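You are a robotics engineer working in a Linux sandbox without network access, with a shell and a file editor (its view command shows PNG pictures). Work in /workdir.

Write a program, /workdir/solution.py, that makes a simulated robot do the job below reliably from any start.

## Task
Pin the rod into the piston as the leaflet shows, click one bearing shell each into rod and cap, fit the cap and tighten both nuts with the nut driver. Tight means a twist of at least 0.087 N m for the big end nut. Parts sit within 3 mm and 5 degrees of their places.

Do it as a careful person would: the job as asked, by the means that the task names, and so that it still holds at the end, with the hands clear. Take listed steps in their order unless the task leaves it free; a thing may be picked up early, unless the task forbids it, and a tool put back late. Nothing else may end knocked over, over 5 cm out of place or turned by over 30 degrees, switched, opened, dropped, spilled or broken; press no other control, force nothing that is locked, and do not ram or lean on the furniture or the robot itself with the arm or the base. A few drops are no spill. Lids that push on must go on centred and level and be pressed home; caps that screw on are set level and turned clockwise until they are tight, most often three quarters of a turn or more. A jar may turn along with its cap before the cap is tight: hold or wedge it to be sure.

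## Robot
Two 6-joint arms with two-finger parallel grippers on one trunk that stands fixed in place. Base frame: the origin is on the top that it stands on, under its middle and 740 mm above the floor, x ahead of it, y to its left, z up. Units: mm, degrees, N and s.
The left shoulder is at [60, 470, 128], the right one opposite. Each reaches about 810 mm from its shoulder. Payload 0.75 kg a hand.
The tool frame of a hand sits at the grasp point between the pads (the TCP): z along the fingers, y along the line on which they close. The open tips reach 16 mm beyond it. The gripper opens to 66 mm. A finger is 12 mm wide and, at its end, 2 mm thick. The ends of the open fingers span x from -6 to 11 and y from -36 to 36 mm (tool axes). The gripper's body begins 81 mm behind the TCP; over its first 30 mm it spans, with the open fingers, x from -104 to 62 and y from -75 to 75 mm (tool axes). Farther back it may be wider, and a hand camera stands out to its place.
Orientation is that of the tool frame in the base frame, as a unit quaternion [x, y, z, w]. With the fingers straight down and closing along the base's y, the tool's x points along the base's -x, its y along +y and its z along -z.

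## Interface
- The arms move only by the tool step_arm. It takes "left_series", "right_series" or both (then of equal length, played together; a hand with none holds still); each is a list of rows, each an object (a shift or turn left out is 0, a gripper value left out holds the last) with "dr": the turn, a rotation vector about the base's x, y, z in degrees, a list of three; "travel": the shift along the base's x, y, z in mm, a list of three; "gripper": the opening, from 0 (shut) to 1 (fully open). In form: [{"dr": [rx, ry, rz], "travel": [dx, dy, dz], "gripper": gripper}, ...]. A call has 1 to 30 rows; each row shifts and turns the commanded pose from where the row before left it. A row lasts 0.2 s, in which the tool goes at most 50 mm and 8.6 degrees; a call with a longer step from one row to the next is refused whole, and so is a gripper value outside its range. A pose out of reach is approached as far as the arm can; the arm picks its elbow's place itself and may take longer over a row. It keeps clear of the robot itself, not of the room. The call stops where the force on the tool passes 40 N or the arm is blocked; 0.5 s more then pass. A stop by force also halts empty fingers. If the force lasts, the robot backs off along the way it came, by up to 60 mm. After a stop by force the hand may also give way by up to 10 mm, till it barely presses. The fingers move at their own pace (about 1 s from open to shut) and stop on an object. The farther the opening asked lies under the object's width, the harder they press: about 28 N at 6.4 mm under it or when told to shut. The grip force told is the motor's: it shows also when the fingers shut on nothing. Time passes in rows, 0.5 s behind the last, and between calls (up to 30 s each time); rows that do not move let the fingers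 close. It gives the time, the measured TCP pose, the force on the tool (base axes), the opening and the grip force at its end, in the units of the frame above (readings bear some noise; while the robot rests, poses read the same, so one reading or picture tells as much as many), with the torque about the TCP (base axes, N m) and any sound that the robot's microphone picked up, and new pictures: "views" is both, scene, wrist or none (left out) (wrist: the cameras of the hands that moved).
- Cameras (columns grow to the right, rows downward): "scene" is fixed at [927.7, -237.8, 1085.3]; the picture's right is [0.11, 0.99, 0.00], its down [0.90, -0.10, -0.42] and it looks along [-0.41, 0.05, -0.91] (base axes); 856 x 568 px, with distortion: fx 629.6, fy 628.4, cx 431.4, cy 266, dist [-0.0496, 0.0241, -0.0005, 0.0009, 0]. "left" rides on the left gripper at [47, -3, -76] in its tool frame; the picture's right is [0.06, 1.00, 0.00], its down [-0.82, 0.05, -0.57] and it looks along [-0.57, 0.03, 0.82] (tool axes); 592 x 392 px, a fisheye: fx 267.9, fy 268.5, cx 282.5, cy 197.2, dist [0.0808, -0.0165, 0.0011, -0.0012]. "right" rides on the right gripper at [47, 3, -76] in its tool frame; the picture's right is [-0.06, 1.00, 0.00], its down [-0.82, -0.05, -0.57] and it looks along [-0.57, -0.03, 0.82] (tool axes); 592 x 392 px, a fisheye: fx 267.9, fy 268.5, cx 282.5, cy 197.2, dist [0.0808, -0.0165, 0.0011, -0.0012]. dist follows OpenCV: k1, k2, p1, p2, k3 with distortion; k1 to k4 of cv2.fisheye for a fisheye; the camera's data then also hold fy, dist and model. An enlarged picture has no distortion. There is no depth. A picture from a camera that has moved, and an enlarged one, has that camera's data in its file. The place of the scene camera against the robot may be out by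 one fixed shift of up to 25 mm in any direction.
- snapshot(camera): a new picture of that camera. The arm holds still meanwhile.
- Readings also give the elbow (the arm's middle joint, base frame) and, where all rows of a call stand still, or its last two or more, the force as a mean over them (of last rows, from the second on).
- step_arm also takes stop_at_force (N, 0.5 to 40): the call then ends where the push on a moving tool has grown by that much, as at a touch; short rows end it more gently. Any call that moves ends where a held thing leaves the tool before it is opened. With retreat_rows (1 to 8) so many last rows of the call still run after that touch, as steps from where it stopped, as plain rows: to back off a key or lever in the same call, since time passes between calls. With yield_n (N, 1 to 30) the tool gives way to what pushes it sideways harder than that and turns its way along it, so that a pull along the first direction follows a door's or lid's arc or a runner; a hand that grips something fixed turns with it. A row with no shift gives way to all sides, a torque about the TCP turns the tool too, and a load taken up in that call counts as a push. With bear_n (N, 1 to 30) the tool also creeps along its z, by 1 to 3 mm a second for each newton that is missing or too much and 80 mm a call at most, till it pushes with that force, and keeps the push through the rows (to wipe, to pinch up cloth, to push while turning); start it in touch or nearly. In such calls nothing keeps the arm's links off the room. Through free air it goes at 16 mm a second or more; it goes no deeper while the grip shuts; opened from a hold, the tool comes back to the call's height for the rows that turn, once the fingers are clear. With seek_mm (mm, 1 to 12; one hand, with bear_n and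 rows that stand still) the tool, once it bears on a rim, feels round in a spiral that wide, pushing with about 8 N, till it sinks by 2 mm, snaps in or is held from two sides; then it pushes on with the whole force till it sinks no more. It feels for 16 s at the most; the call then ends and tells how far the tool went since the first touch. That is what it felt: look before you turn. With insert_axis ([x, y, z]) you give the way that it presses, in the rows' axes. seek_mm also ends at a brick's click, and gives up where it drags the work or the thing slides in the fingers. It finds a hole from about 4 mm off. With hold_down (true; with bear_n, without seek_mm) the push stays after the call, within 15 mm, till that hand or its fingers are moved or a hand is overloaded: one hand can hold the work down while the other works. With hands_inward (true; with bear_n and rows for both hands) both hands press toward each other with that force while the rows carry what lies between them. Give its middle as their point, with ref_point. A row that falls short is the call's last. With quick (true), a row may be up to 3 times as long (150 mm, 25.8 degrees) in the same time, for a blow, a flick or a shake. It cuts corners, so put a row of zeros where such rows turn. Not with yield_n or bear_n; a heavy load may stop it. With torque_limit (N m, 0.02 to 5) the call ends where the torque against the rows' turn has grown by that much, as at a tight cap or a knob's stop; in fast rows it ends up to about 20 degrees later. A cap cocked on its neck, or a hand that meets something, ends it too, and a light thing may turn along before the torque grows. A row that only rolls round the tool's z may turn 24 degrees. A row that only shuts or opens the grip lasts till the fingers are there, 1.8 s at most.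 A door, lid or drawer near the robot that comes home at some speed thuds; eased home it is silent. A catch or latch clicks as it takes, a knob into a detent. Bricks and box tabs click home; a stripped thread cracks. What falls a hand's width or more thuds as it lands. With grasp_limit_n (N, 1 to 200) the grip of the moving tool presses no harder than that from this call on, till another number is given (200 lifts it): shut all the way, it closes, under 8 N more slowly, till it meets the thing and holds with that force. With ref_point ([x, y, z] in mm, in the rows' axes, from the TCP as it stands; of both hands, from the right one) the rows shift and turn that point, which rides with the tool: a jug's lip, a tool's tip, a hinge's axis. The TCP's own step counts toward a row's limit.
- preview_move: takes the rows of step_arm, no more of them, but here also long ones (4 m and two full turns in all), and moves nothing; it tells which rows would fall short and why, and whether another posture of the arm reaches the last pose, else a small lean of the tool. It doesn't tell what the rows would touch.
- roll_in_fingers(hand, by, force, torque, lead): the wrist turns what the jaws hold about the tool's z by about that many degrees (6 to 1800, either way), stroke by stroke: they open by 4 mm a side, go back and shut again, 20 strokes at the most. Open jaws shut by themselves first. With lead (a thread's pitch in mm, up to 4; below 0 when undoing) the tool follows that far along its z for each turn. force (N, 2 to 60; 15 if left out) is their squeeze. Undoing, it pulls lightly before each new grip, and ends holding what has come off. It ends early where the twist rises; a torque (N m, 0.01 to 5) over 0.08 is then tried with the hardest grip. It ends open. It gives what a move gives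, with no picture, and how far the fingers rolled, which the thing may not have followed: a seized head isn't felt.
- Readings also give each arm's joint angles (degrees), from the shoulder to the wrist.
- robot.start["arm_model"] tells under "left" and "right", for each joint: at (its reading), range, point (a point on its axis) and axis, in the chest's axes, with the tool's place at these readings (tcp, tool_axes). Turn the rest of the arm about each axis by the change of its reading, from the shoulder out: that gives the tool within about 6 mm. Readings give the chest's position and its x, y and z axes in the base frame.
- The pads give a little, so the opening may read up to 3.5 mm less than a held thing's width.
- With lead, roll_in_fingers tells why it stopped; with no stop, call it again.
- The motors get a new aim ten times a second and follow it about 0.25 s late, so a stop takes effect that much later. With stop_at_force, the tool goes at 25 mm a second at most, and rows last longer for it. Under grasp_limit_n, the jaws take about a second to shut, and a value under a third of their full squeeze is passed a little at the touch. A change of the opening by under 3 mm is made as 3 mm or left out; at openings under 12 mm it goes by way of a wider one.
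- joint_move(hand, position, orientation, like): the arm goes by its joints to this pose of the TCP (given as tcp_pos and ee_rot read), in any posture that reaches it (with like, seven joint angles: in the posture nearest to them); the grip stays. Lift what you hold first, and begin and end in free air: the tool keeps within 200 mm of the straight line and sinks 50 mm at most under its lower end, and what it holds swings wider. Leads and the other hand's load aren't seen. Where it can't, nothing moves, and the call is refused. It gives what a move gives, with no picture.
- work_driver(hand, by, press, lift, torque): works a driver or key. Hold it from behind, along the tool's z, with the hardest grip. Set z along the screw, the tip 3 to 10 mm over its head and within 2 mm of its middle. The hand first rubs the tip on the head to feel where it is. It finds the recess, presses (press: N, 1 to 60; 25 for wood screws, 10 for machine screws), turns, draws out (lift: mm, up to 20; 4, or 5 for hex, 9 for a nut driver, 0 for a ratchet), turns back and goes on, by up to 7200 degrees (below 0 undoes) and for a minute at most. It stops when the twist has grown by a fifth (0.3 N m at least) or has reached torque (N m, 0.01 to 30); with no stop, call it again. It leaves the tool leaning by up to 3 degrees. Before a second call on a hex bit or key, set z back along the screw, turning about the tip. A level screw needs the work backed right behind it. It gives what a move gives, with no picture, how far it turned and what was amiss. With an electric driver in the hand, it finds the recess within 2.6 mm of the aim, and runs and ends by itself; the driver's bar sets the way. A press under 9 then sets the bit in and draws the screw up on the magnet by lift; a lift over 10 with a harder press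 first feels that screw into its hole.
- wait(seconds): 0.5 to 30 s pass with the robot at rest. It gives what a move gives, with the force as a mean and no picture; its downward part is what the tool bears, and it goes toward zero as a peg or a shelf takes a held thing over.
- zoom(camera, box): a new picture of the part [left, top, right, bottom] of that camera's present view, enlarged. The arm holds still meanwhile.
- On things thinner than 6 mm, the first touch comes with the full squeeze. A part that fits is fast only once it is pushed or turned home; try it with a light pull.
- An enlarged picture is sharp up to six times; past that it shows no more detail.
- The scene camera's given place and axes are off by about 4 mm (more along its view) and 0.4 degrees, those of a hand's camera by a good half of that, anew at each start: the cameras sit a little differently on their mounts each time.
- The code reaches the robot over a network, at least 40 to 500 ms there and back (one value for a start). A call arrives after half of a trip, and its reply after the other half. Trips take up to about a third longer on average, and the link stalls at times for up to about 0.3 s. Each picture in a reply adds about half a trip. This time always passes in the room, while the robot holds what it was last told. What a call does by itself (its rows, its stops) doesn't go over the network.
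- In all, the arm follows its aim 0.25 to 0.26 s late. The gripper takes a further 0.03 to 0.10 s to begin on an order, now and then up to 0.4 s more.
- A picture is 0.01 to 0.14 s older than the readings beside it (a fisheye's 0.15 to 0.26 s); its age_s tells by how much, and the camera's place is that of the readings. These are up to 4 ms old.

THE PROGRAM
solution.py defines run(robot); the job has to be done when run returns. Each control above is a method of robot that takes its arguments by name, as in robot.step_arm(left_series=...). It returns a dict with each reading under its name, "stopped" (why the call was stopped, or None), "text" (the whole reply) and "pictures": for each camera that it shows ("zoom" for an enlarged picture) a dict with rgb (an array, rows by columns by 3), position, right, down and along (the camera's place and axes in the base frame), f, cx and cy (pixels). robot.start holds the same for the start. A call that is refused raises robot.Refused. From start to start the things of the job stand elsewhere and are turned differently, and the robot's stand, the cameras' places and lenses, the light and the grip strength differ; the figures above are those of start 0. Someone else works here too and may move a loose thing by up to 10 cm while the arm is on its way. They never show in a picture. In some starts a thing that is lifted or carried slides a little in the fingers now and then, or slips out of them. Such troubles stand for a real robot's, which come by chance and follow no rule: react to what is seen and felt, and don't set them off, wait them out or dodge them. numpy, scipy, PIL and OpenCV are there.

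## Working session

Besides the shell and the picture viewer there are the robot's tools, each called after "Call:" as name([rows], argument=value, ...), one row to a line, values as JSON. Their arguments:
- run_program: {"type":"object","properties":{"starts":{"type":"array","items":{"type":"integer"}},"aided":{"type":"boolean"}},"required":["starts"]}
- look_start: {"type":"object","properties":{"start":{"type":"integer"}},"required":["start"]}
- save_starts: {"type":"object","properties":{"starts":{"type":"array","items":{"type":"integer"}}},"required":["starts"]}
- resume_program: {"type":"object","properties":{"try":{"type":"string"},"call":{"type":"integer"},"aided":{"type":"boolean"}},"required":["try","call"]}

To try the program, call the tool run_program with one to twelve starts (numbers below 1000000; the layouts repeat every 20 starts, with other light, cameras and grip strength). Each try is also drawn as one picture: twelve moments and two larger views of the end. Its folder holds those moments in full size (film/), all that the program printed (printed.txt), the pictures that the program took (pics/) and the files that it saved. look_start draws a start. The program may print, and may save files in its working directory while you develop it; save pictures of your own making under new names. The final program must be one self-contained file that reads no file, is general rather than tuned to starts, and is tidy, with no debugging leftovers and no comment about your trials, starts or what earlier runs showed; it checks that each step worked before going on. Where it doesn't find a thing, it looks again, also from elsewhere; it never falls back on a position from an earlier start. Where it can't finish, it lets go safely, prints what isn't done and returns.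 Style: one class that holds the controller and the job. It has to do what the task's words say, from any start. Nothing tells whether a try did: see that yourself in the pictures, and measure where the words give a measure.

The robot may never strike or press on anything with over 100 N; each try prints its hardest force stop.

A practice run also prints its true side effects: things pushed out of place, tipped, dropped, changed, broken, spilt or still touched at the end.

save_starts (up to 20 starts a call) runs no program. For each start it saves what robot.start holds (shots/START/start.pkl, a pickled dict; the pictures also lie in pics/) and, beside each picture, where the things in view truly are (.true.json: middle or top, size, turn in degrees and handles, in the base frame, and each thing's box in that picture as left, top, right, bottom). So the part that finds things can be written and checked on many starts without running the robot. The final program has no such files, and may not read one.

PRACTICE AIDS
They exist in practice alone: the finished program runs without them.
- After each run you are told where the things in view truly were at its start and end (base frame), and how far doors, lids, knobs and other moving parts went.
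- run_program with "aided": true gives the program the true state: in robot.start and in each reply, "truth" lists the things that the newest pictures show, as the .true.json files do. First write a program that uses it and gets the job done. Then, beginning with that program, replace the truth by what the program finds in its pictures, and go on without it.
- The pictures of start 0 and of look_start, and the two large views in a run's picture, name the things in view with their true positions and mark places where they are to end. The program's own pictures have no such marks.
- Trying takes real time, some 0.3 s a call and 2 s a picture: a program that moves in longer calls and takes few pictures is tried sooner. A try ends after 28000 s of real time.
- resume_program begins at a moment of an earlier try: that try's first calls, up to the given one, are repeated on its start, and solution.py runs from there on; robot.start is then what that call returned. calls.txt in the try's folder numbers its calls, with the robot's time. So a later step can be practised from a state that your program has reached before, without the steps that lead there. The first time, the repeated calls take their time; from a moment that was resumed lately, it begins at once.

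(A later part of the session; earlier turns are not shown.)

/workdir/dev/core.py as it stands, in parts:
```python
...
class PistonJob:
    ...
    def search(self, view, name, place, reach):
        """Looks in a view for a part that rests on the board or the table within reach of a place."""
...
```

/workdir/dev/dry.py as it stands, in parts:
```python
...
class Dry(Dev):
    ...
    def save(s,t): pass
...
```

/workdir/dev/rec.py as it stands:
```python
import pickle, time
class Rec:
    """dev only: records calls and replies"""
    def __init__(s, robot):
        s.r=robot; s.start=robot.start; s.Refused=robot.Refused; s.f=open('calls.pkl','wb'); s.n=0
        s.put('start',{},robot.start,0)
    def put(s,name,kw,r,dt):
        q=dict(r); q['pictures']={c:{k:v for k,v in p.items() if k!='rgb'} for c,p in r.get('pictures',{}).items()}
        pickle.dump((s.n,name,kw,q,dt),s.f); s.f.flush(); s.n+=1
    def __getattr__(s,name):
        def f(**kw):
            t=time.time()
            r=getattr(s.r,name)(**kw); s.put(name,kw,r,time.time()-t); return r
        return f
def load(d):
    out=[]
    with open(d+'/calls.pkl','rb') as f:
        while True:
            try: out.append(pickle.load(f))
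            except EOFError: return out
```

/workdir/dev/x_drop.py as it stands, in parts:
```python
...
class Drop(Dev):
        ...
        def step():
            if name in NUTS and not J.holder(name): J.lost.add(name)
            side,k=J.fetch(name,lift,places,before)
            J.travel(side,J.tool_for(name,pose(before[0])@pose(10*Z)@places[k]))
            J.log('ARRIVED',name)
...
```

```bash
cd /workdir; sed -n 240,300p runs/069_start64/log.txt | cut -c1-260; python - <<'E'
import glob,re,os
for f in sorted(glob.glob('runs/06[0-9]_*/log.txt')):
    L=open(f).read().split('\n')
    out=[];step=None
    for l in L:
        m=re.search(r'=== STEP (\d+) (.*)',l)
        if m: step=m.group(2); 
        if m and 'shell' in step: out.append('|'+step[-3:])
        if 'SOUND' in l and 'snap' in l: out.append('snap' if step and 'shell' in step else f'snap@{step}')
        if step and 'shell' in step and ('TROUBLE' in l.upper()): out.append('T:'+l[-40:])
    print(f[5:-8],' '.join(out))
E
```

```text
[340 t524]    offset shell 2 [-0.1  -0.06  0.86  0.53  0.07 -0.42]
[341 t532] travel right tilt 60 head 15 x [0.48 0.13 0.87] at [-11.  -4. 178.] 0.2s
[343 t534] look right ok board:0.97/226 rod:0.89/220 0.1s
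[346 t538] settle right 0.62 in 3
[348 t540]    push [-0. -0. -8.] miss [0.11 0.47 2.42] at [  2.96   1.98 150.18] F [-1.4, -3.1, 9.2]
[349 t541]    push [ -0.  -0. -14.] miss [0.92 0.67 2.29] at [  3.76   2.18 150.04] F [-5.1, -7.9, 14.1]
[350 t542]    push [ -0.  -0. -19.] miss [-2.28  0.7   2.13] at [  0.57   2.21 149.89] F [3.8, 6.0, 14.5]
[351 t543] SOUND heard: snap 'snap'
[351 t543]    push [ -0.  -0. -24.] miss [-0.78  0.43  0.79] at [  2.07   1.94 148.54] F [-6.7, -10.5, 23.3]
[356 t547] look right scene ok board:0.94/1201 rod:0.92/506 shell 2:0.81/182 0.2s
[356 t547]       rod [-0.41 -0.11  0.01  0.11 -0.    0.62]
[356 t547]    offset shell 2 [ 0.14 -0.21 -0.39  0.25  0.1  -0.14]
[356 t547] checkpoint s6
[356 t547] === STEP 6 clicking a shell into the cap
[356 t547] choose shell 1 rh 7.5 20.4 tilt 35 head 90 x [-0.    0.82  0.57] at [  60. -301.   52.] 1.8s
[358 t562] travel right tilt 35 head 90 x [-0.    0.82  0.58] at [  60. -324.   85.] 0.3s
[360 t563] look right ok board:0.83/235 shell 1:0.69/68 0.0s
[362 t565] look right ok board:0.22/8 shell 1:0.74/191 0.5s
[362 t565]       shell 1 [ 0.24 -0.28 -0.15 -6.59 -0.17  0.02]
[365 t569] look right ok board:0.23/9 shell 1:0.71/190 0.2s
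[373 t578] settle right 0.20 in 8
[377 t583] settle right 0.84 in 3
[378 t584] fingers right 0 -> 19.4 force 32.8
[379 t585] advance shell 1 to [  60.67 -270.22   50.86] short 0.8 off [-0.42 -0.07 -0.83  0.05  0.11  0.13]
[380 t586] advance shell 1 to [  60.67 -270.22   60.86] short -0.4 off [ 0.73  0.09  0.37  0.16 -0.03 -0.13]
[381 t587] advance shell 1 to [  60.67 -270.22   70.86] short 0.1 off [ 0.34  0.53 -0.05  0.21 -0.06 -0.17]
[383 t589] look right ok board:1.00/7 shell 1:0.92/236 0.1s
[383 t589]       shell 1 [-0.16 -0.52  1.72 -2.32 -0.01  0.48]
[384 t595] travel right tilt 45 head 54 x [-0.2   0.81  0.55] at [-102.    4.  201.] 0.1s
[386 t601] travel left tilt 33 head -44 x [-0.24 -0.92  0.3 ] at [-115.   80.  239.] 0.0s
[388 t602] look left ok board:0.86/293 shell 1:0.67/157 0.5s
[391 t606] look left ok board:0.87/250 shell 1:0.68/164 0.2s
[395 t611] settle left 0.32 in 4
[397 t613] settle left 0.79 in 1
[398 t615] fingers left 0 -> 19.4 force 33.0
[400 t617] fingers right 30 -> 30.5 force 0.0
[402 t624] travel right tilt 9 head 12 x [-0.88 -0.45 -0.16] at [-248. -391.  338.] 0.0s
[404 t626] look left ok board:0.85/252 shell 1:0.80/193 0.1s
[404 t626]       shell 1 [-0.    1.02  2.18 -3.67  0.02 -0.02]
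[404 t626] choose shell 1 ld 0.4 20.4 tilt 33 head -44 x [-0.23 -0.92  0.3 ] at [-97.  63. 207.] 0.1s
[405 t629] travel left tilt 17 head -89 x [ 0.   -0.96  0.29] at [-70. 187.  97.] 0.0s
[408 t630] look left scene ok board:0.85/203 cap:0.94/220 shell 1:0.76/183 0.1s
[408 t630]       left [-0.04 -0.01  0.62 -0.11  0.03  0.08]
[412 t635] look left ok board:0.58/41 cap:1.00/92 shell 1:0.78/188 0.0s
[413 t637] settle left 0.46 in 1
[414 t638] advance shell 1 to [-70.15 160.05  57.02] short 1.0 off [ 1.05 -0.23  1.03  0.02  0.07  0.18]
[416 t640] fingers left 30 -> 30.5 force 0.0
[420 t643] look left scene ok board:0.76/221 cap:0.88/309 shell 1:0.68/184 0.7s
[420 t643]       shell 1 [-0.57 -0.35 -0.32  0.89  0.61 -0.28]
[420 t643]    offset shell 1 [-0.57 -0.35  0.28  0.89  0.61 -0.28]
[422 t654] travel left tilt 15 head 15 x [0.93 0.25 0.26] at [-73. 158.  69.] 0.2s
[424 t655] look left ok board:0.99/80 cap:0.96/246 0.1s
[425 t657] settle left 0.30 in 1
[427 t659]    push [-0. -0. -8.] miss [0.49 0.08 2.28] at [-65.21 161.29  30.04] F [-3.0, 0.7, 14.5]
[428 t660]    push [ -0.  -0. -14.] miss [ 0.96 -0.07  1.72] at [-64.74 161.15  29.48] F [1.1, -2.0, 19.3]
[429 t662] SOUND heard: snap 'snap'
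[429 t662]    push [ -0.  -0. -19.] miss [0.54 0.2  1.  ] at [-65.16 161.41  28.76] F [-0.2, -1.4, 26.4]
[434 t665] look left scene ok board:0.89/317 cap:0.96/412 shell 1:0.91/280 0.1s
[434 t665]       shell 1 [ 0.33 -0.21 -0.31  0.14  0.79 -0.09]
[434 t665]    offset shell 1 [ 0.33 -0.21 -0.31  0.14  0.79 -0.09]
[434 t665] checkpoint s7
060_start11 
060_start15 
060_start16 
060_start7 
061_start31 |rod snap |cap snap
061_start47 |rod snap |cap T:34 < take_in:19 < pause:1315 < look:1394 snap
061_start55 |rod snap |cap snap
062_start31 
063_start10 snap@None
063_start13 
063_start17 
063_start2 snap@None
063_start3 
063_start4 snap@None
063_start6 snap@None
063_start9 
064_start22 |rod snap |cap snap
064_start23 |rod T:3 < take_in:19 < play:1490 < follow:1528 T: < take_in:19 < command:1536 < move:1550 T:_shell:2319 < fit_shell:2311 < logged:70 snap |cap snap
064_start24 |rod snap |cap snap
064_start26 |rod snap |cap snap
064_start28 |rod snap |cap snap
064_start29 |rod snap |cap snap
064_start45 
064_start96 |rod |cap
065_start116 |rod T:9 < take_in:19 < play:1538 < follow:1576 snap T: check:1194 < fit_shell:2392 < logged:70 T: check:1194 < fit_shell:2392 < logged:70 T: check:1194 < fit_shell:2392 < logged:70 T: check:1194 < fit_shell:2392 < logged:70 T: check:1194 < fit_shell:2392 < logged:70 T: check:1194 < fit_shell:2392 < logged:70 T: check:1194 < fit_shell:2392 < logged:70 |cap
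065_start32 |rod snap |cap snap
065_start33 |rod snap |cap snap
065_start34 |rod T:_shell:2402 < fit_shell:2388 < logged:70 T:grasp:1822 < hand_over:1902 < fetch:2069 snap |cap snap T:_shell:2424 < fit_shell:2391 < logged:70
065_start37 |rod T:_shell:2402 < fit_shell:2388 < logged:70 T:grasp:1822 < hand_over:1902 < fetch:2069 snap |cap snap
065_start38 |rod snap |cap snap
065_start39 |rod snap |cap snap
065_start50 |rod snap |cap snap
066_start136 |rod snap |cap snap
066_start41 |rod snap |cap snap
066_start43 |rod snap |cap T:3 < take_in:19 < play:1544 < follow:1582 T:grasp:1832 < fetch:2075 < lay_shell:2409 T:grasp:1832 < fetch:2075 < lay_shell:2409 T:grasp:1832 < fetch:2075 < lay_shell:2409 T:grasp:1832 < fetch:2075 < lay_shell:2409 T:grasp:1832 < fetch:2075 < lay_shell:2409 T:grasp:1832 < fetch:2075 < lay_shell:2409 T:grasp:1832 < fetch:2075 < lay_shell:2409
066_start48 |rod snap |cap snap
066_start52 |rod T:3 < take_in:19 < play:1544 < follow:1582 snap |cap snap
066_start54 |rod snap |cap snap
066_start57 |rod snap |cap snap
066_start65 |rod snap |cap snap
067_start40 |rod snap |cap snap
067_start42 |rod snap |cap snap
067_start44 |rod snap |cap snap
067_start46 |rod snap |cap snap
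067_start49 |rod snap |cap snap
067_start51 |rod snap |cap snap
067_start63 |rod snap |cap snap
067_start72 |rod snap |cap snap
068_start53 |rod snap |cap snap
068_start58 |rod T:_shell:2494 < fit_shell:2460 < logged:70 T:rasp:1868 < take_askew:2196 < eases:2133 T:rasp:1868 < take_askew:2196 < eases:2133 T:grasp:1868 < fetch:2117 < lay_shell:2466 T:its:2283 < lies_in:2454 < fit_shell:2456 T:its:2283 < lies_in:2454 < fit_shell:2456 |cap
068_start59 |rod |cap
068_start60 |rod T:0 < take_in:19 < play:1573 < follow:1611 snap |cap snap
068_start61 |rod snap |cap snap
068_start62 |rod T:_shell:2472 < fit_shell:2457 < logged:70 T:grasp:1867 < hand_over:1951 < fetch:2121 snap |cap snap
068_start67 |rod snap |cap snap
068_start70 |rod |cap
069_start64 |rod snap |cap snap
069_start66 |rod T:grasp:1877 < fetch:2128 < lay_shell:2479 snap |cap snap
069_start68 |rod snap |cap snap
069_start69 |rod snap |cap snap
069_start71 |rod snap |cap snap
069_start73 |rod snap |cap snap
069_start74 |rod snap |cap T:< take_in:2859 < play:1575 < follow:1613 snap
069_start75 |rod snap |cap snap
```

```bash
cd /workdir; cat dev/dv.py | head -150
```

```text
"""dev wrapper: logging, checkpoints, overlays"""
import pickle, time, os, glob
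from tools import *
from rec import Rec
import core
np.set_printoptions(precision=2,suppress=True,linewidth=200)
def describe(T):
    z=T[:3,2]; return 'tilt %.0f head %.0f'%(np.degrees(np.arccos(np.clip(-z[2],-1,1))),np.degrees(np.arctan2(z[1],z[0])))+' x '+str(T[:3,0])+' at '+str(T[:3,3].round(0))
class Dev(PistonJob):
    overlays=True; time_limit=2800
    def log(s,*a):
        with open('log.txt','a') as f: print(f'[{s.robot.n-1} t{getattr(s,"t",0):.0f}]',*a,file=f)
    def take_in(s,r):
        s.t=r['t']; s.reply=r
        if s.t>s.time_limit: s.log('TIME LIMIT'); raise TimeoutError('dev time limit')
        for l in r.get('text','').split('\n'):
            if any(w in l for w in ('sound','click','thud','crack','heard')): s.log('SOUND',l,repr(r.get('heard')))
        if r.get('stopped'): s.log('STOP',r['stopped'])
        return super().take_in(r)
    def match(s,*a,**o):
        s.last_fit=super().match(*a,**o); return s.last_fit
    def draw(s,views,names,marks,f=None,tag=''):
        th={n:Record(**vars(t)) for n,t in s.things.items()}
        if f:
            for n in f.poses: th[n].pose=f.poses[n]
        for v in views:
            order=[*names,*marks]; order+=[n for n in th if th[n].shape is not None and n not in order]
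            B=[(th[n].shape if n in (*names,*marks) else blind(th[n].shape),world_pose(th,n)) for n in order]
            im=np.concatenate([v.picture['rgb'],overlay(v.picture,world_pose(th,v.carrier),B,1,6)],1)
            Image.fromarray(im).save(f'look_{s.robot.n-1:04d}_{v.carrier.split()[0]}{tag}.jpg',quality=88)
    def recognise(s,views,names,marks=('board',),**o):
        t=time.process_time(); ok=super().recognise(views,names,marks,**o); f=s.last_fit
        s.log('look',' '.join(v.carrier.split()[0] for v in views),'ok' if not ok and f.share>0.6 else 'FAIL',' '.join(f'{n}:{a:.2f}/{b}' for n,(a,b) in f.match.items()),f'{time.process_time()-t:.1f}s')
        for k,n in enumerate(f.poses):
            if n!='scene camera' and np.abs(f.twists[6*k:6*k+6]).max()>0.6: s.log('     ',n,f.twists[6*k:6*k+6])
        if s.overlays: s.draw(views,names,marks,f)
        return ok
    def rediscover(s,views,name,*a,**o):
        t=time.process_time(); b=s.things.get(name); ok=super().rediscover(views,name,*a,**o)
        s.log('rediscover',name,ok,twist_of(inv(b.pose)@s.things[name].pose) if ok and b else '',f'{time.process_time()-t:.1f}s')
        if s.overlays and s.things.get(name): s.draw(views,[name],('board',),None,'_re')
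        return ok
    def settle(s,side,goal,*a,**o):
        n=s.robot.n; m=super().settle(side,goal,*a,**o); s.log('settle',side,f'{m:.2f} in {s.robot.n-n}'); return m
    def fingers(s,side,gap,*a,**o):
        g=super().fingers(side,gap,*a,**o); s.log('fingers',side,gap,'->',g,'force',s.reply[side+'_gripper_force']); return g
    def move(s,side,goal,push=None):
        a=s.arms[side]; aim=s.posture(side,goal); moves=aim-a.posture
        r=super().move(side,goal,push)
        if push is not None and np.any(push): s.log('   push',push,'miss',s.miss(side,goal,PAD),'at',apply(s.things[side].pose,PAD),'F',r[side+'_ft_force'])
        with open('moves.pkl','ab') as f: pickle.dump(dict(n=s.robot.n-1,side=side,aim=aim,moves=moves,push=push,cmd=posture_for(side,a.command),q=a.posture,bias=a.bias,play=a.play,held=[n for n in PARTS if n in s.things and s.holder(n)==side]),f)
        return r
    def choose(s,name,*a,**o):
        t=time.process_time(); c=super().choose(name,*a,**o)
        if c is None: s.log('choose',name,'NONE 0.0',f'{time.process_time()-t:.1f}s'); return c
        s.log('choose',name,c.side[0]+(c.go.func.__name__[0] if c.go else 'd'),round(float(c.costs.min()),1),c.grip.width,describe(s.where(name)@c.grip.poses[c.costs.argmin()]),f'{time.process_time()-t:.1f}s'); return c
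    def advance(s,name,T,way,*a,**o):
        r=super().advance(name,T,way,*a,**o); s.log('advance',name,'to',T[:3,3],'short %.1f'%r,'off',twist_of(inv(T)@s.where(name))); return r
    def travel(s,side,goal,*a,**o):
        t=time.process_time(); n=s.robot.n; super().travel(side,goal,*a,**o); s.log('travel',side,describe(s.things[side].pose),f'{time.process_time()-t:.1f}s')
    def save(s,tag):
        d={k:v for k,v in vars(s).items() if k not in('robot','reply','models','last_fit','handling')}
        pickle.dump(d,open(f'ck_{tag}.pkl','wb')); s.log('checkpoint',tag)
    done=0; stop_at=99
    def steps(s):
        for k,(text,step) in enumerate(super().steps()):
            if s.done<=k<s.stop_at: s.log('=== STEP',k,text); yield text,step
    def attempt(s,step,tries):
        def logged():
            try: return step()
            except Exception as e:
                import traceback; s.log('TROUBLE',repr(e),' < '.join(f'{f.name}:{f.lineno}' for f in traceback.extract_tb(e.__traceback__)[::-1][:5])); raise
        r=super().attempt(logged,tries)
        if not r and step!=s.withdraw: s.done+=1; s.save(f's{s.done}')
        return r
    def offset(s,name,T):
        o=super().offset(name,T)
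        if norm(o[1])<15 and norm(o[0])<30: s.log('   offset',name,o.ravel())
        return o
    def rod_offset(s): o=super().rod_offset(); s.log('   rod offset',o); return o
    def stroke(s,side,centre,T,angle,*a):
        g=super().stroke(side,centre,T,angle,*a); s.log('stroke',angle,'gap',g); return g
    def widest_arc(s,*a):
        r=super().widest_arc(*a); s.log('arc',r[0],describe(r[1]),r[2]); return r
    def follow_board(s):
        b=s.arms['left'].base; super().follow_board(); s.log('follow_board',twist_of(b@inv(s.arms['left'].base)))
    def inspect(s,name,place):
        s.log('inspect',name,np.round(place)); return super().inspect(name,place)
    def shift_nut(s,name,*a):
        s.log('shift',name,s.where(name)[:3,3]); r=super().shift_nut(name,*a); s.log('shifted',r,s.where(name)[:3,3]); return r
    def sift(s,side,name,gap,angles,poses_for,costs_of):
        t=time.process_time(); r=super().sift(side,name,gap,angles,poses_for,costs_of); T=poses_for(r[2])[0]; s.log('sift',name,side,gap,'%.1f'%r[0],r[2][0].round(),describe(T),s.posture(side,T).round(),f'{time.process_time()-t:.1f}s'); return r
    def locate(s,name):
        l=name in s.lost; super().locate(name)
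        if l: s.log('located',name,twist_of(s.where(name)))
    def off(s,side,goal): return twist_of(inv(goal)@s.things[side].pose)
    def shot(s,camera,points=None,tag=''):
        v=s.view(camera,points); Image.fromarray(v.picture['rgb']).save(f'shot_{s.robot.n-1:04d}_{camera}{tag}.jpg',quality=90); return v
def begin(robot,ck=None):
    robot=Rec(robot); J=Dev(robot)
    if ck:
        d=pickle.load(open(ck,'rb')); vars(J).update(d)
        robot.n=int([l for l in open(os.path.dirname(ck)+'/log.txt') if l.strip().endswith('checkpoint '+os.path.basename(ck)[3:-4])][0][1:].split()[0])+1
        for a in J.arms.values():
            if np.shape(getattr(a,'friction_doubt',0))!=(12,12): a.friction_doubt=FRICTION_DOUBT; a.bias=a.bias*0; a.play=a.play*0
        for n in J.things:
            if n in J.models: J.things[n].shape=J.models[n].shape
    return J
```

```bash
cd /workdir; python - <<'E'
import glob,re,collections
S=collections.Counter()
for f in sorted(glob.glob('runs/06[4-9]_*/log.txt')):
    L=open(f).read().split('\n'); step=''
    for i,l in enumerate(L):
        m=re.search(r'=== STEP (\d+) (.*)',l)
        if m: step=m.group(2)
        if 'SOUND' in l: S[l.split('SOUND')[1].strip()[:60]]+=1
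        if 'SOUND' in l and 'snap' in l:
            before=[x for x in L[max(0,i-40):i] if 'offset shell' in x][-1:]
            after=[x for x in L[i:i+12] if 'offset shell' in x][:1]
            g=lambda x: re.sub(r'\s+',' ',x[0].split('offset')[1][9:]) if x else ''
            p=re.search(r'push \[.*?(-?\d+)\.\] miss (\[.*?\]).*F (.*)',L[i+1])
            print(f[9:-8],step[-3:],p.groups() if p else L[i+1][:60],'|',g(before),'|',g(after))
print(S)
E
grep -n -B3 -A25 "clicking a shell into the rod" runs/065_start116/log.txt | cut -c1-200 | head -5
```

```text
start22 rod ('-24', '[-1.43  1.23  0.98]', '[-7.8, -11.0, 22.9]') | [ 0.25 0.16 0.53 -0.06 0.11 0.02] | [ 0.18 0.02 0.16 -0.04 0.19 -0.25]
start22 cap ('-19', '[-0.28 -0.45  0.92]', '[-2.3, 3.3, 21.6]') | [ 0.09 0.13 1.29 -0.99 0.29 0.28] | [ 0.2 0.03 0.26 -0.83 0.27 0.49]
start23 rod ('-19', '[0.3  0.19 1.65]', '[-1.1, 0.9, 20.7]') | [ 0.16 -0.15 1.33 0.88 -0.15 0.54] | [-0.18 0.34 1. 2.08 -0.4 0.82]
start23 cap ('-19', '[ 0.48 -0.7   0.88]', '[3.0, -1.8, 21.6]') | [ 0.14 0.05 0.59 1.11 0.49 -0.17] | [ 0.07 0.18 0.57 2.17 -0.11 0.03]
start24 rod ('-19', '[-0.37  0.4   1.17]', '[-2.7, -3.8, 22.1]') | [-0.16 -0.13 0.09 -1.47 0.09 -0.4 ] | [ 0.48 0.28 -0.58 -2.56 1.11 -0.62]
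start24 cap ('-19', '[ 0.41 -0.42  0.74]', '[-0.9, -0.2, 22.6]') | [ 0.23 -0.2 0.71 1.62 0.34 0.15] | [ 0.09 0.51 1.44 1.4 -0.35 0.39]
start26 rod ('-24', '[0.31 0.56 1.58]', '[-5.7, 6.6, 23.8]') | [ 0.44 -0.07 0.83 0.64 0.58 -0.01] | [0.43 0.07 0. 0.74 1.17 0.18]
start26 cap ('-19', '[0.46 0.28 1.23]', '[-0.3, 0.2, 25.7]') | [-0.45 0.09 0.74 1.33 0.48 0.26] | [ 0.1 0.41 1.35 1.72 -0.06 0.27]
start28 rod ('-19', '[0.48 0.01 1.22]', '[-0.5, 1.6, 21.7]') | [-0.16 0.16 0.48 -0.61 0.26 -0.29] | [ 0.4 0.06 -0.04 0.4 0.53 0.03]
start28 cap ('-19', '[ 0.32 -0.36  0.84]', '[1.8, -1.4, 21.8]') | [ 0. -0.31 1.07 2.4 0.26 0.87] | [0.29 0.64 1.41 1.16 0.15 0.51]
start29 rod ('-19', '[ 2.37 -2.03  1.4 ]', '[-0.9, -0.6, 20.8]') | [ 0. 0.09 0.62 -0.96 0.48 0.16] | [-0.09 -0.29 -0.01 0. 0. 0.01]
start29 cap ('-19', '[ 0.41 -0.02  0.74]', '[1.1, -0.5, 23.6]') | [-0.26 -0.2 0.62 0.83 0.6 0.5 ] | [ 0.08 -0.45 1.11 -0.5 -0.19 -0.34]
start116 rod ('-24', '[ 0.94 -0.84  1.07]', '[-10.0, 7.9, 23.0]') | [-0. -0.04 0.87 1.92 -0.15 -1.52] | [-0.16 0.09 1.31 4.72 -0.12 -1.77]
start32 rod ('-19', '[-0.43  0.92  1.03]', '[-2.5, -3.9, 21.0]') | [-0.23 -0.01 0.42 -1. 0.38 0.05] | [ 0.11 -0.14 0.28 -1.78 0.56 0.08]
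start32 cap ('-19', '[ 0.63 -0.07  1.04]', '[1.1, -0.9, 23.0]') | [ 0.03 -0.04 0.6 1.16 0.46 -0.05] | [ 0.09 -0.3 -0.7 3.29 0.1 -0.05]
start33 rod ('-19', '[ 0.97 -1.23  1.25]', '[-4.8, -7.9, 20.4]') | [-0.19 -0.07 0.41 -0.67 -0.1 0.51] | [ 0. -0.14 0.22 -1.83 0.45 -0.15]
start33 cap ('-19', '[0.67 0.22 1.02]', '[0.8, -1.7, 24.6]') | [-0.05 -0.33 0.82 0.8 0.4 -0.25] | [ 0.28 -0.39 0.99 -1.19 0.32 0.26]
start34 rod ('-19', '[-0.08  0.32  0.89]', '[0.0, -0.1, 21.8]') | [ 0.05 0.01 0.32 -0.18 -0. -0.01] | [-0.27 -0.49 0.13 0.24 0.31 -0.1 ]
start34 cap ('-19', '[0.13 0.26 0.28]', '[-6.0, 3.8, 19.4]') | [-0.05 0.1 2.27 2.69 0.27 0.54] | [-0.07 -0.54 0.03 0. 0. 0.01]
start37 rod ('-19', '[1.66 0.25 1.24]', '[-5.6, 8.8, 17.1]') | [-0.23 0.09 0.17 0.56 0.45 -0.23] | [ 0.33 0.13 -0.09 0.49 0.51 0.28]
start37 cap ('-19', '[ 0.37 -0.21  0.38]', '[3.1, -2.2, 21.5]') | [-0.08 0.02 1.52 1.66 0.18 0.8 ] | [-0.07 0.67 1.19 0.82 -0.59 0.73]
start38 rod ('-19', '[-2.83  3.15  1.49]', '[-0.6, -1.6, 22.4]') | [ 0.05 -0.01 0.5 0.75 0.26 -0.02] | [-0.17 -0.13 0. 0. 0. -0.01]
start38 cap ('-19', '[ 0.35 -0.76  0.42]', '[2.4, -1.0, 21.6]') | [-0.24 -0.06 0.4 1.79 0.5 -0.29] | [ 0.06 -0.49 1.09 -0.01 -0.18 -0.29]
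start39 rod ('-19', '[ 0.24 -0.36  1.53]', '[4.9, -5.7, 22.7]') | [ 0.32 -0.09 0.94 -1.17 1.26 -0.12] | [ 0.26 -0.47 0.9 -1.48 0.29 0.28]
start39 cap ('-19', '[-0.23 -0.53  1.28]', '[-1.0, 0.5, 24.6]') | [-0.25 -0.19 0.51 1.49 0.6 -1.75] | [ 0.15 -0.38 0.66 -0.44 0.14 -0.96]
start50 rod ('-19', '[ 0.71 -0.45  1.45]', '[-1.3, -1.4, 22.5]') | [-0.01 -0.11 -0.17 -3.64 0.51 -0.18] | [-0.05 0.11 -0.43 -3.71 0.54 0.24]
start50 cap ('-19', '[-0.27 -0.13  0.41]', '[-2.7, 1.5, 22.2]') | [ 0.27 -0.11 1.21 1.31 0.49 0.95] | [ 0.12 -0.33 1.35 -2.03 -0.02 0.51]
start136 rod ('-19', '[-1.5  -0.92  1.43]', '[-8.5, 7.0, 18.8]') | [ 0.16 0.02 0.7 2.45 -0.45 0.03] | [ 0.32 -0.02 -0.56 1.09 -0.31 0.04]
start136 cap ('-24', '[0.2  0.08 0.27]', '[-3.5, -9.7, 23.7]') | [-0.08 -0.22 0.87 2.48 -0.33 0.02] | [ 0.05 0.18 0.45 -0.64 0.02 -0.05]
start41 rod ('-19', '[0.6  0.54 1.09]', '[3.8, 5.8, 21.7]') | [-0.2 -0.02 0.65 0.18 0.66 -0.03] | [-0.15 -0.08 -0.05 -1.51 0.29 -0.16]
start41 cap ('-19', '[0.28 0.12 0.98]', '[-3.0, 2.7, 21.5]') | [-0.09 -0.05 0.84 0.91 0.34 -1.2 ] | [ 0.08 0.02 -0.78 -1.71 0.16 -0.29]
start43 rod ('-24', '[0.72 0.13 1.46]', '[-6.9, -10.0, 23.2]') | [-0.37 -0.09 0.81 1.45 0.47 0.13] | [ 0.05 -0.01 0.08 0.49 0.33 0.01]
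start48 rod ('-19', '[0.48 0.35 1.28]', '[-5.1, -7.0, 18.5]') | [-0.09 -0.15 0.45 -2.5 0.63 -1.14] | [-0.14 -0. -0.22 -1.7 0.41 -0.97]
start48 cap ('-19', '[-0.06  0.32  0.75]', '[-5.9, 4.7, 20.0]') | [-0.04 -0.18 0.97 0.88 0.27 0.96] | [-0.02 -0.08 -0.37 -1.43 -0.22 0.4 ]
start52 rod ('-19', '[0.39 0.71 1.36]', '[-2.6, -3.3, 20.9]') | [ 0.15 0.04 0.49 -1.13 -0.11 0.05] | [ 0.14 -0.22 -0.37 0.13 0.18 0.39]
start52 cap ('-19', '[ 0.04 -0.26  0.63]', '[-2.9, 2.7, 20.5]') | [-0.44 0.28 0.76 0.57 0.62 0.76] | [ 0.12 0.01 -0.17 1.01 0.02 0.75]
start54 rod ('-19', '[0.43 0.7  0.81]', '[-6.7, -8.9, 18.6]') | [-0. -0. 0.49 -0.68 -0.11 0.06] | [ 0.16 -0.05 -0.24 -1.17 0.13 -0.02]
start54 cap ('-19', '[ 0.7  -0.46  0.74]', '[3.5, -2.3, 22.2]') | [-0.1 0.12 0.72 1.83 0.32 -0.59] | [ 0.07 0.08 -0.2 0.51 -0.08 -0.69]
start57 rod ('-19', '[ 0.83 -0.12  1.22]', '[2.2, 4.2, 21.5]') | [-0.32 -0.14 -0.16 -1.5 0.5 -0.59] | [ 0. -0.06 0.16 -2.17 0.44 -0.48]
start57 cap ('-19', '[0.43 0.23 0.84]', '[0.0, 0.9, 20.6]') | [ 0.11 -0.25 1.01 1.09 0.29 -0.35] | [ 0.16 -0.09 -0.22 -1.5 0.22 0.09]
start65 rod ('-19', '[ 0.54 -0.02  1.03]', '[3.3, 6.2, 24.5]') | [-0.1 0.17 1.77 -0.94 -0.23 -0.06] | [ 0.17 0.03 0.1 0.86 0.39 -0.24]
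start65 cap ('-19', '[ 0.02 -0.29  0.29]', '[1.1, -1.0, 22.6]') | [ 0.1 -0.25 1.1 1.12 0.24 0.02] | [-0.03 -0.09 -0.41 -0.12 0.24 -0.12]
start40 rod ('-24', '[-1.87 -0.03  1.11]', '[3.7, -6.6, 20.1]') | [-0.58 -0.17 0.37 -2.04 0.11 -0.86] | [ 0.01 -0.17 0.23 -2.04 0.4 -0.53]
start40 cap ('-19', '[ 0.3  -0.32  0.28]', '[-2.6, 1.3, 21.8]') | [-0.45 -0.09 0.7 -0.76 0.58 -0.15] | [-0.02 -0.02 -0.4 -1.32 0.31 -0.2 ]
start42 rod ('-24', '[-1.24  1.45  1.04]', '[-9.1, -12.7, 20.9]') | [0.17 0.18 0.46 0.07 0.21 0.36] | [-0.12 -0.14 -0.21 -0.93 0.3 -0.28]
start42 cap ('-24', '[ 0.2  -0.1   0.98]', '[1.4, 0.2, 28.7]') | [0.12 0.1 1.08 0.57 0.65 1.63] | [ 0.17 0.03 0.14 -0.08 0.21 0.59]
start44 rod ('-19', '[0.27 1.48 1.29]', '[3.3, 5.0, 20.7]') | [-0.11 -0.06 0.59 -1.02 0.79 0.57] | [-0.04 -0.06 -0.01 -1.53 0.44 -0.33]
start44 cap ('-19', '[ 0.15 -0.    0.77]', '[0.9, -2.3, 24.6]') | [ 0.11 0.06 0.85 0.99 0.37 -1.19] | [ 0.12 0.02 -0.74 -1.45 0.27 -0.7 ]
start46 rod ('-19', '[0.11 0.87 1.29]', '[-7.2, 8.6, 17.7]') | [-0.18 -0. 0.82 1.01 -0.1 -0.93] | [ 0.25 0.07 -0.07 0.52 0.13 -1.23]
start46 cap ('-19', '[ 0.33 -0.25  0.45]', '[1.5, -1.7, 21.2]') | [-0.15 0.22 0.98 1.23 0.23 0.02] | [0.04 0.18 0.18 0.79 0.03 0.11]
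start49 rod ('-19', '[ 2.36 -1.28  1.33]', '[-5.8, -5.5, 18.2]') | [-0.01 0.03 0.69 0.37 0.49 -0.1 ] | [-0.07 -0.09 0.03 -1.65 0.36 -0.03]
start49 cap ('-24', '[ 0.01 -0.62  0.6 ]', '[0.6, -1.0, 26.6]') | [-0.17 -0.34 1.01 1.91 0.38 -0.35] | [-0.04 0.01 -0.66 -1.39 -0.24 0.02]
start51 rod ('-14', '[0.8  0.39 1.33]', '[0.0, 0.1, 16.5]') | [ 0.23 0.12 0.51 -0.54 0.15 0.42] | [0.18 0.14 0.08 0.4 0.32 0.27]
start51 cap ('-24', '[-0.5  -0.84  0.05]', '[0.5, -1.0, 28.4]') | [0.04 0.21 1.03 1.32 0.35 0.36] | [ 0.01 -0.14 -0.27 0.21 0.21 0.27]
start63 rod ('-19', '[0.43 0.08 1.13]', '[4.4, 5.8, 22.2]') | [-0.48 0.05 0.35 -0.99 0.38 -0.98] | [ 0.09 -0.18 0.09 -1.32 0.04 -0.83]
start63 cap ('-19', '[ 0.31 -0.26  0.82]', '[-1.6, 1.6, 21.1]') | [-0.5 0.1 0.66 -0.76 0.41 -1.52] | [ 0.09 -0.12 -0.08 -1.11 0.08 -1.05]
start72 rod ('-19', '[0.29 0.25 1.01]', '[3.7, 5.9, 22.3]') | [-0.31 0.08 0.56 -0.16 -0.08 0.1 ] | [ 0.19 -0.11 -0.25 -0.89 0.1 0.25]
start72 cap ('-19', '[-0.04 -0.5   1.02]', '[-3.6, 3.6, 22.4]') | [-0.6 -0.11 -0.14 0.02 0.53 0.46] | [ 0.02 -0.21 0.02 -0.6 -0.1 0.17]
start53 rod ('-19', '[2.47 1.81 1.61]', '[3.5, -7.0, 22.5]') | [-0.51 -0.28 0.49 -1.96 0.18 -0.05] | [ 0.06 -0.16 0.08 -1.21 0.31 0.09]
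start53 cap ('-19', '[ 0.3  -0.13  0.86]', '[0.8, -2.6, 22.3]') | [-0.01 0.13 1.75 -1.76 0.31 -0.07] | [ 0.03 -0.17 0.16 -0.86 -0.15 -0.17]
start60 rod ('-19', '[ 0.07 -0.6   1.24]', '[-5.7, 8.3, 17.9]') | [-0.21 -0.02 0.26 -1.99 -0.02 0.28] | [ 0.03 0. 0.21 -0.57 -0.37 -0.01]
start60 cap ('-24', '[-0.46 -0.47  0.35]', '[1.1, -1.7, 27.1]') | [-0.03 -0.01 0.78 1.97 0.48 -0.17] | [-0.02 0.02 -0.65 -1.49 -0.17 -0.05]
start61 rod ('-24', '[-0.55 -0.22  1.12]', '[4.6, 8.3, 19.0]') | [-0.46 -0.06 0.4 1.18 0.52 0.26] | [-0.18 -0.05 -0.21 -1.22 0.51 -0.01]
start61 cap ('-19', '[ 0.06 -0.08  1.14]', '[1.2, 0.7, 22.7]') | [ 0.15 0.05 0.68 1. 0.63 -0.1 ] | [-0.1 0.03 -0.68 -1.91 -0.35 -0.09]
start62 rod ('-19', '[ 1.07 -0.32  1.64]', '[0.3, -0.2, 19.4]') | [-0.1 0.04 0.47 -0.62 0.3 -0.25] | [-0.14 0.09 -0.05 0.3 0.18 -0.3 ]
start62 cap ('-19', '[-0.03 -0.31  0.49]', '[2.5, -1.9, 22.2]') | [-0.08 0.29 0.87 0.87 0.57 -0.17] | [ 0.13 0.17 0.11 0.83 0.32 -0.28]
start67 rod ('-14', '[1.02 0.86 1.69]', '[-2.7, 3.6, 16.0]') | [-0.23 0.35 0.86 -3.69 0.1 0.63] | [-0.04 0.07 -0.03 0.9 0.36 0.19]
start67 cap ('-14', '[0.85 0.06 0.81]', '[1.1, -3.6, 19.7]') | [-0.55 -0.08 0.68 1.55 0.53 0.51] | [ 0.03 -0.03 -0.54 -1.37 -0.17 0.24]
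start64 rod ('-24', '[-0.78  0.43  0.79]', '[-6.7, -10.5, 23.3]') | [-0.1 -0.06 0.86 0.53 0.07 -0.42] | [ 0.14 -0.21 -0.39 0.25 0.1 -0.14]
start64 cap ('-19', '[0.54 0.2  1.  ]', '[-0.2, -1.4, 26.4]') | [-0.57 -0.35 0.28 0.89 0.61 -0.28] | [ 0.33 -0.21 -0.31 0.14 0.79 -0.09]
start66 rod ('-19', '[0.77 0.19 1.3 ]', '[4.5, -6.0, 22.8]') | [-0.05 0.08 0.36 -0.86 -0.49 0.06] | [-0.08 -0.08 -0.61 -0.98 0.1 0.15]
start66 cap ('-19', '[ 0.11 -0.53  0.77]', '[0.4, 1.3, 20.1]') | [-0.33 -0.02 -0.42 -0.73 0.38 -0.09] | [ 0.11 0.13 -0. 0.61 0.11 -0.01]
start68 rod ('-24', '[-0.54  0.67  1.23]', '[-7.7, -10.3, 21.7]') | [-0.09 -0.03 0.36 -1.2 0.45 -0.61] | [-0.05 -0.06 -0.11 -1.56 0.45 -0.65]
start68 cap ('-19', '[-0.31 -0.32  0.5 ]', '[-3.8, 3.2, 20.8]') | [-0.18 0.06 1.68 1.77 0.11 -0.42] | [ 0.18 -0.18 0.13 -1.13 0.3 0.06]
start69 rod ('-19', '[ 2.82 -1.63  1.29]', '[-4.7, -9.1, 17.7]') | [-0.3 -0.05 0.55 0.4 0.46 -0.87] | [-0.02 -0.04 -0.2 -1.45 0.64 -0.52]
start69 cap ('-19', '[ 0.35 -0.16  0.66]', '[-6.6, 6.4, 21.6]') | [ 0.15 -0.12 1.71 -1.55 0.41 0.98] | [-0.01 -0.14 0.09 -1.19 -0.08 0.56]
start71 rod ('-19', '[ 0.26 -0.05  0.78]', '[-6.9, -8.3, 17.1]') | [-0.03 -0.04 0.47 0.89 0.06 1.03] | [ 0.1 0.08 -0.2 1.21 -0.01 0.73]
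start71 cap ('-19', '[ 0.09 -0.29  0.31]', '[0.1, 1.0, 19.7]') | [-0.35 -0.19 1.31 1.49 0.36 -0.37] | [-0.05 -0.03 -0.61 -0.84 -0.33 -0.05]
start73 rod ('-14', '[1.86 1.14 2.88]', '[-1.4, 0.1, 17.5]') | [-0.88 0.04 0.29 -1.03 0.25 -1.67] | [-0.14 0.16 -0.1 0.04 0.42 -1.09]
start73 cap ('-19', '[0.22 0.01 0.34]', '[0.9, -1.9, 24.9]') | [ 0.34 -0.01 1.98 -2.54 0.07 -0.84] | [ 0.07 0.05 -0.73 -1.69 0.14 -0.44]
start74 rod ('-19', '[0.82 0.53 0.84]', '[2.2, 3.7, 21.4]') | [0.02 0.12 0.64 0.13 0.14 0.2 ] | [ 0.15 -0.24 -0.41 0.24 0.16 0.18]
start74 cap ('-19', '[ 0.12 -0.13  0.59]', '[-0.2, -0.5, 23.7]') | [-0.06 0.25 1.65 -2.76 -0.25 -0.08] | [ 0.04 -0.04 -1.03 2.18 0.08 0.19]
start75 rod ('-24', '[1.36 0.16 0.8 ]', '[-6.6, -11.3, 21.1]') | [ 0.12 0.1 0.43 -0.23 0.01 0.36] | [ 0.35 0.23 -0.43 -0.75 0.26 -0.11]
start75 cap ('-19', '[0.26 0.36 0.74]', '[-4.6, 5.2, 21.5]') | [-0.5 -0.12 1.3 1.53 0.18 -0.88] | [-0.01 -0.19 -0.34 0.45 0.1 -0.43]
Counter({"heard: snap 'snap'": 84, "heard: thud 'thud'": 5, "heard: thud, thud, thud 'thud, thud, thud'": 1, "heard: thud, thud 'thud, thud'": 1})
209-[325 t472] look right ok pin:0.76/47 piston:0.77/387 board:0.94/217 0.1s
210-[325 t472]       pin [-1.33 -0.02 -0.   -0.    0.01 -0.01]
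211-[325 t472] checkpoint s5
212:[325 t472] === STEP 5 clicking a shell into the rod
213-[325 t472] choose shell 2 rh 8.7 20.4 tilt 0 head -90 x [-0. -1.  0.] at [ -40. -246.   56.] 0.4s
```

```bash
cd /workdir; python - <<'E'
from PIL import Image
import glob
P='runs/070_start80/pics/'
fs=[P+'530_zoom.png',P+'541_zoom.png']
ims=[Image.open(f).convert('RGB') for f in fs]
a=[Image.open(f).convert('RGB') for f in sorted(glob.glob('runs/069_start64/look_042[4-9]_left*.jpg')+glob.glob('runs/069_start64/look_043[0-4]_left*.jpg'))]
a=[i.crop((0,0,i.width//2,i.height)) for i in a]
ims+=a[:2]
W=900
out=Image.new('RGB',(2*W,2*480))
for k,i in enumerate(ims):
    i=i.resize((W,int(i.height*W/i.width))); h=i.height
    out.paste(i.crop((0,h//2-240,W,h//2+240)),((k%2)*W,(k//2)*480))
out.save('pics/m80c.png')
E
```

```text
(no output)
```

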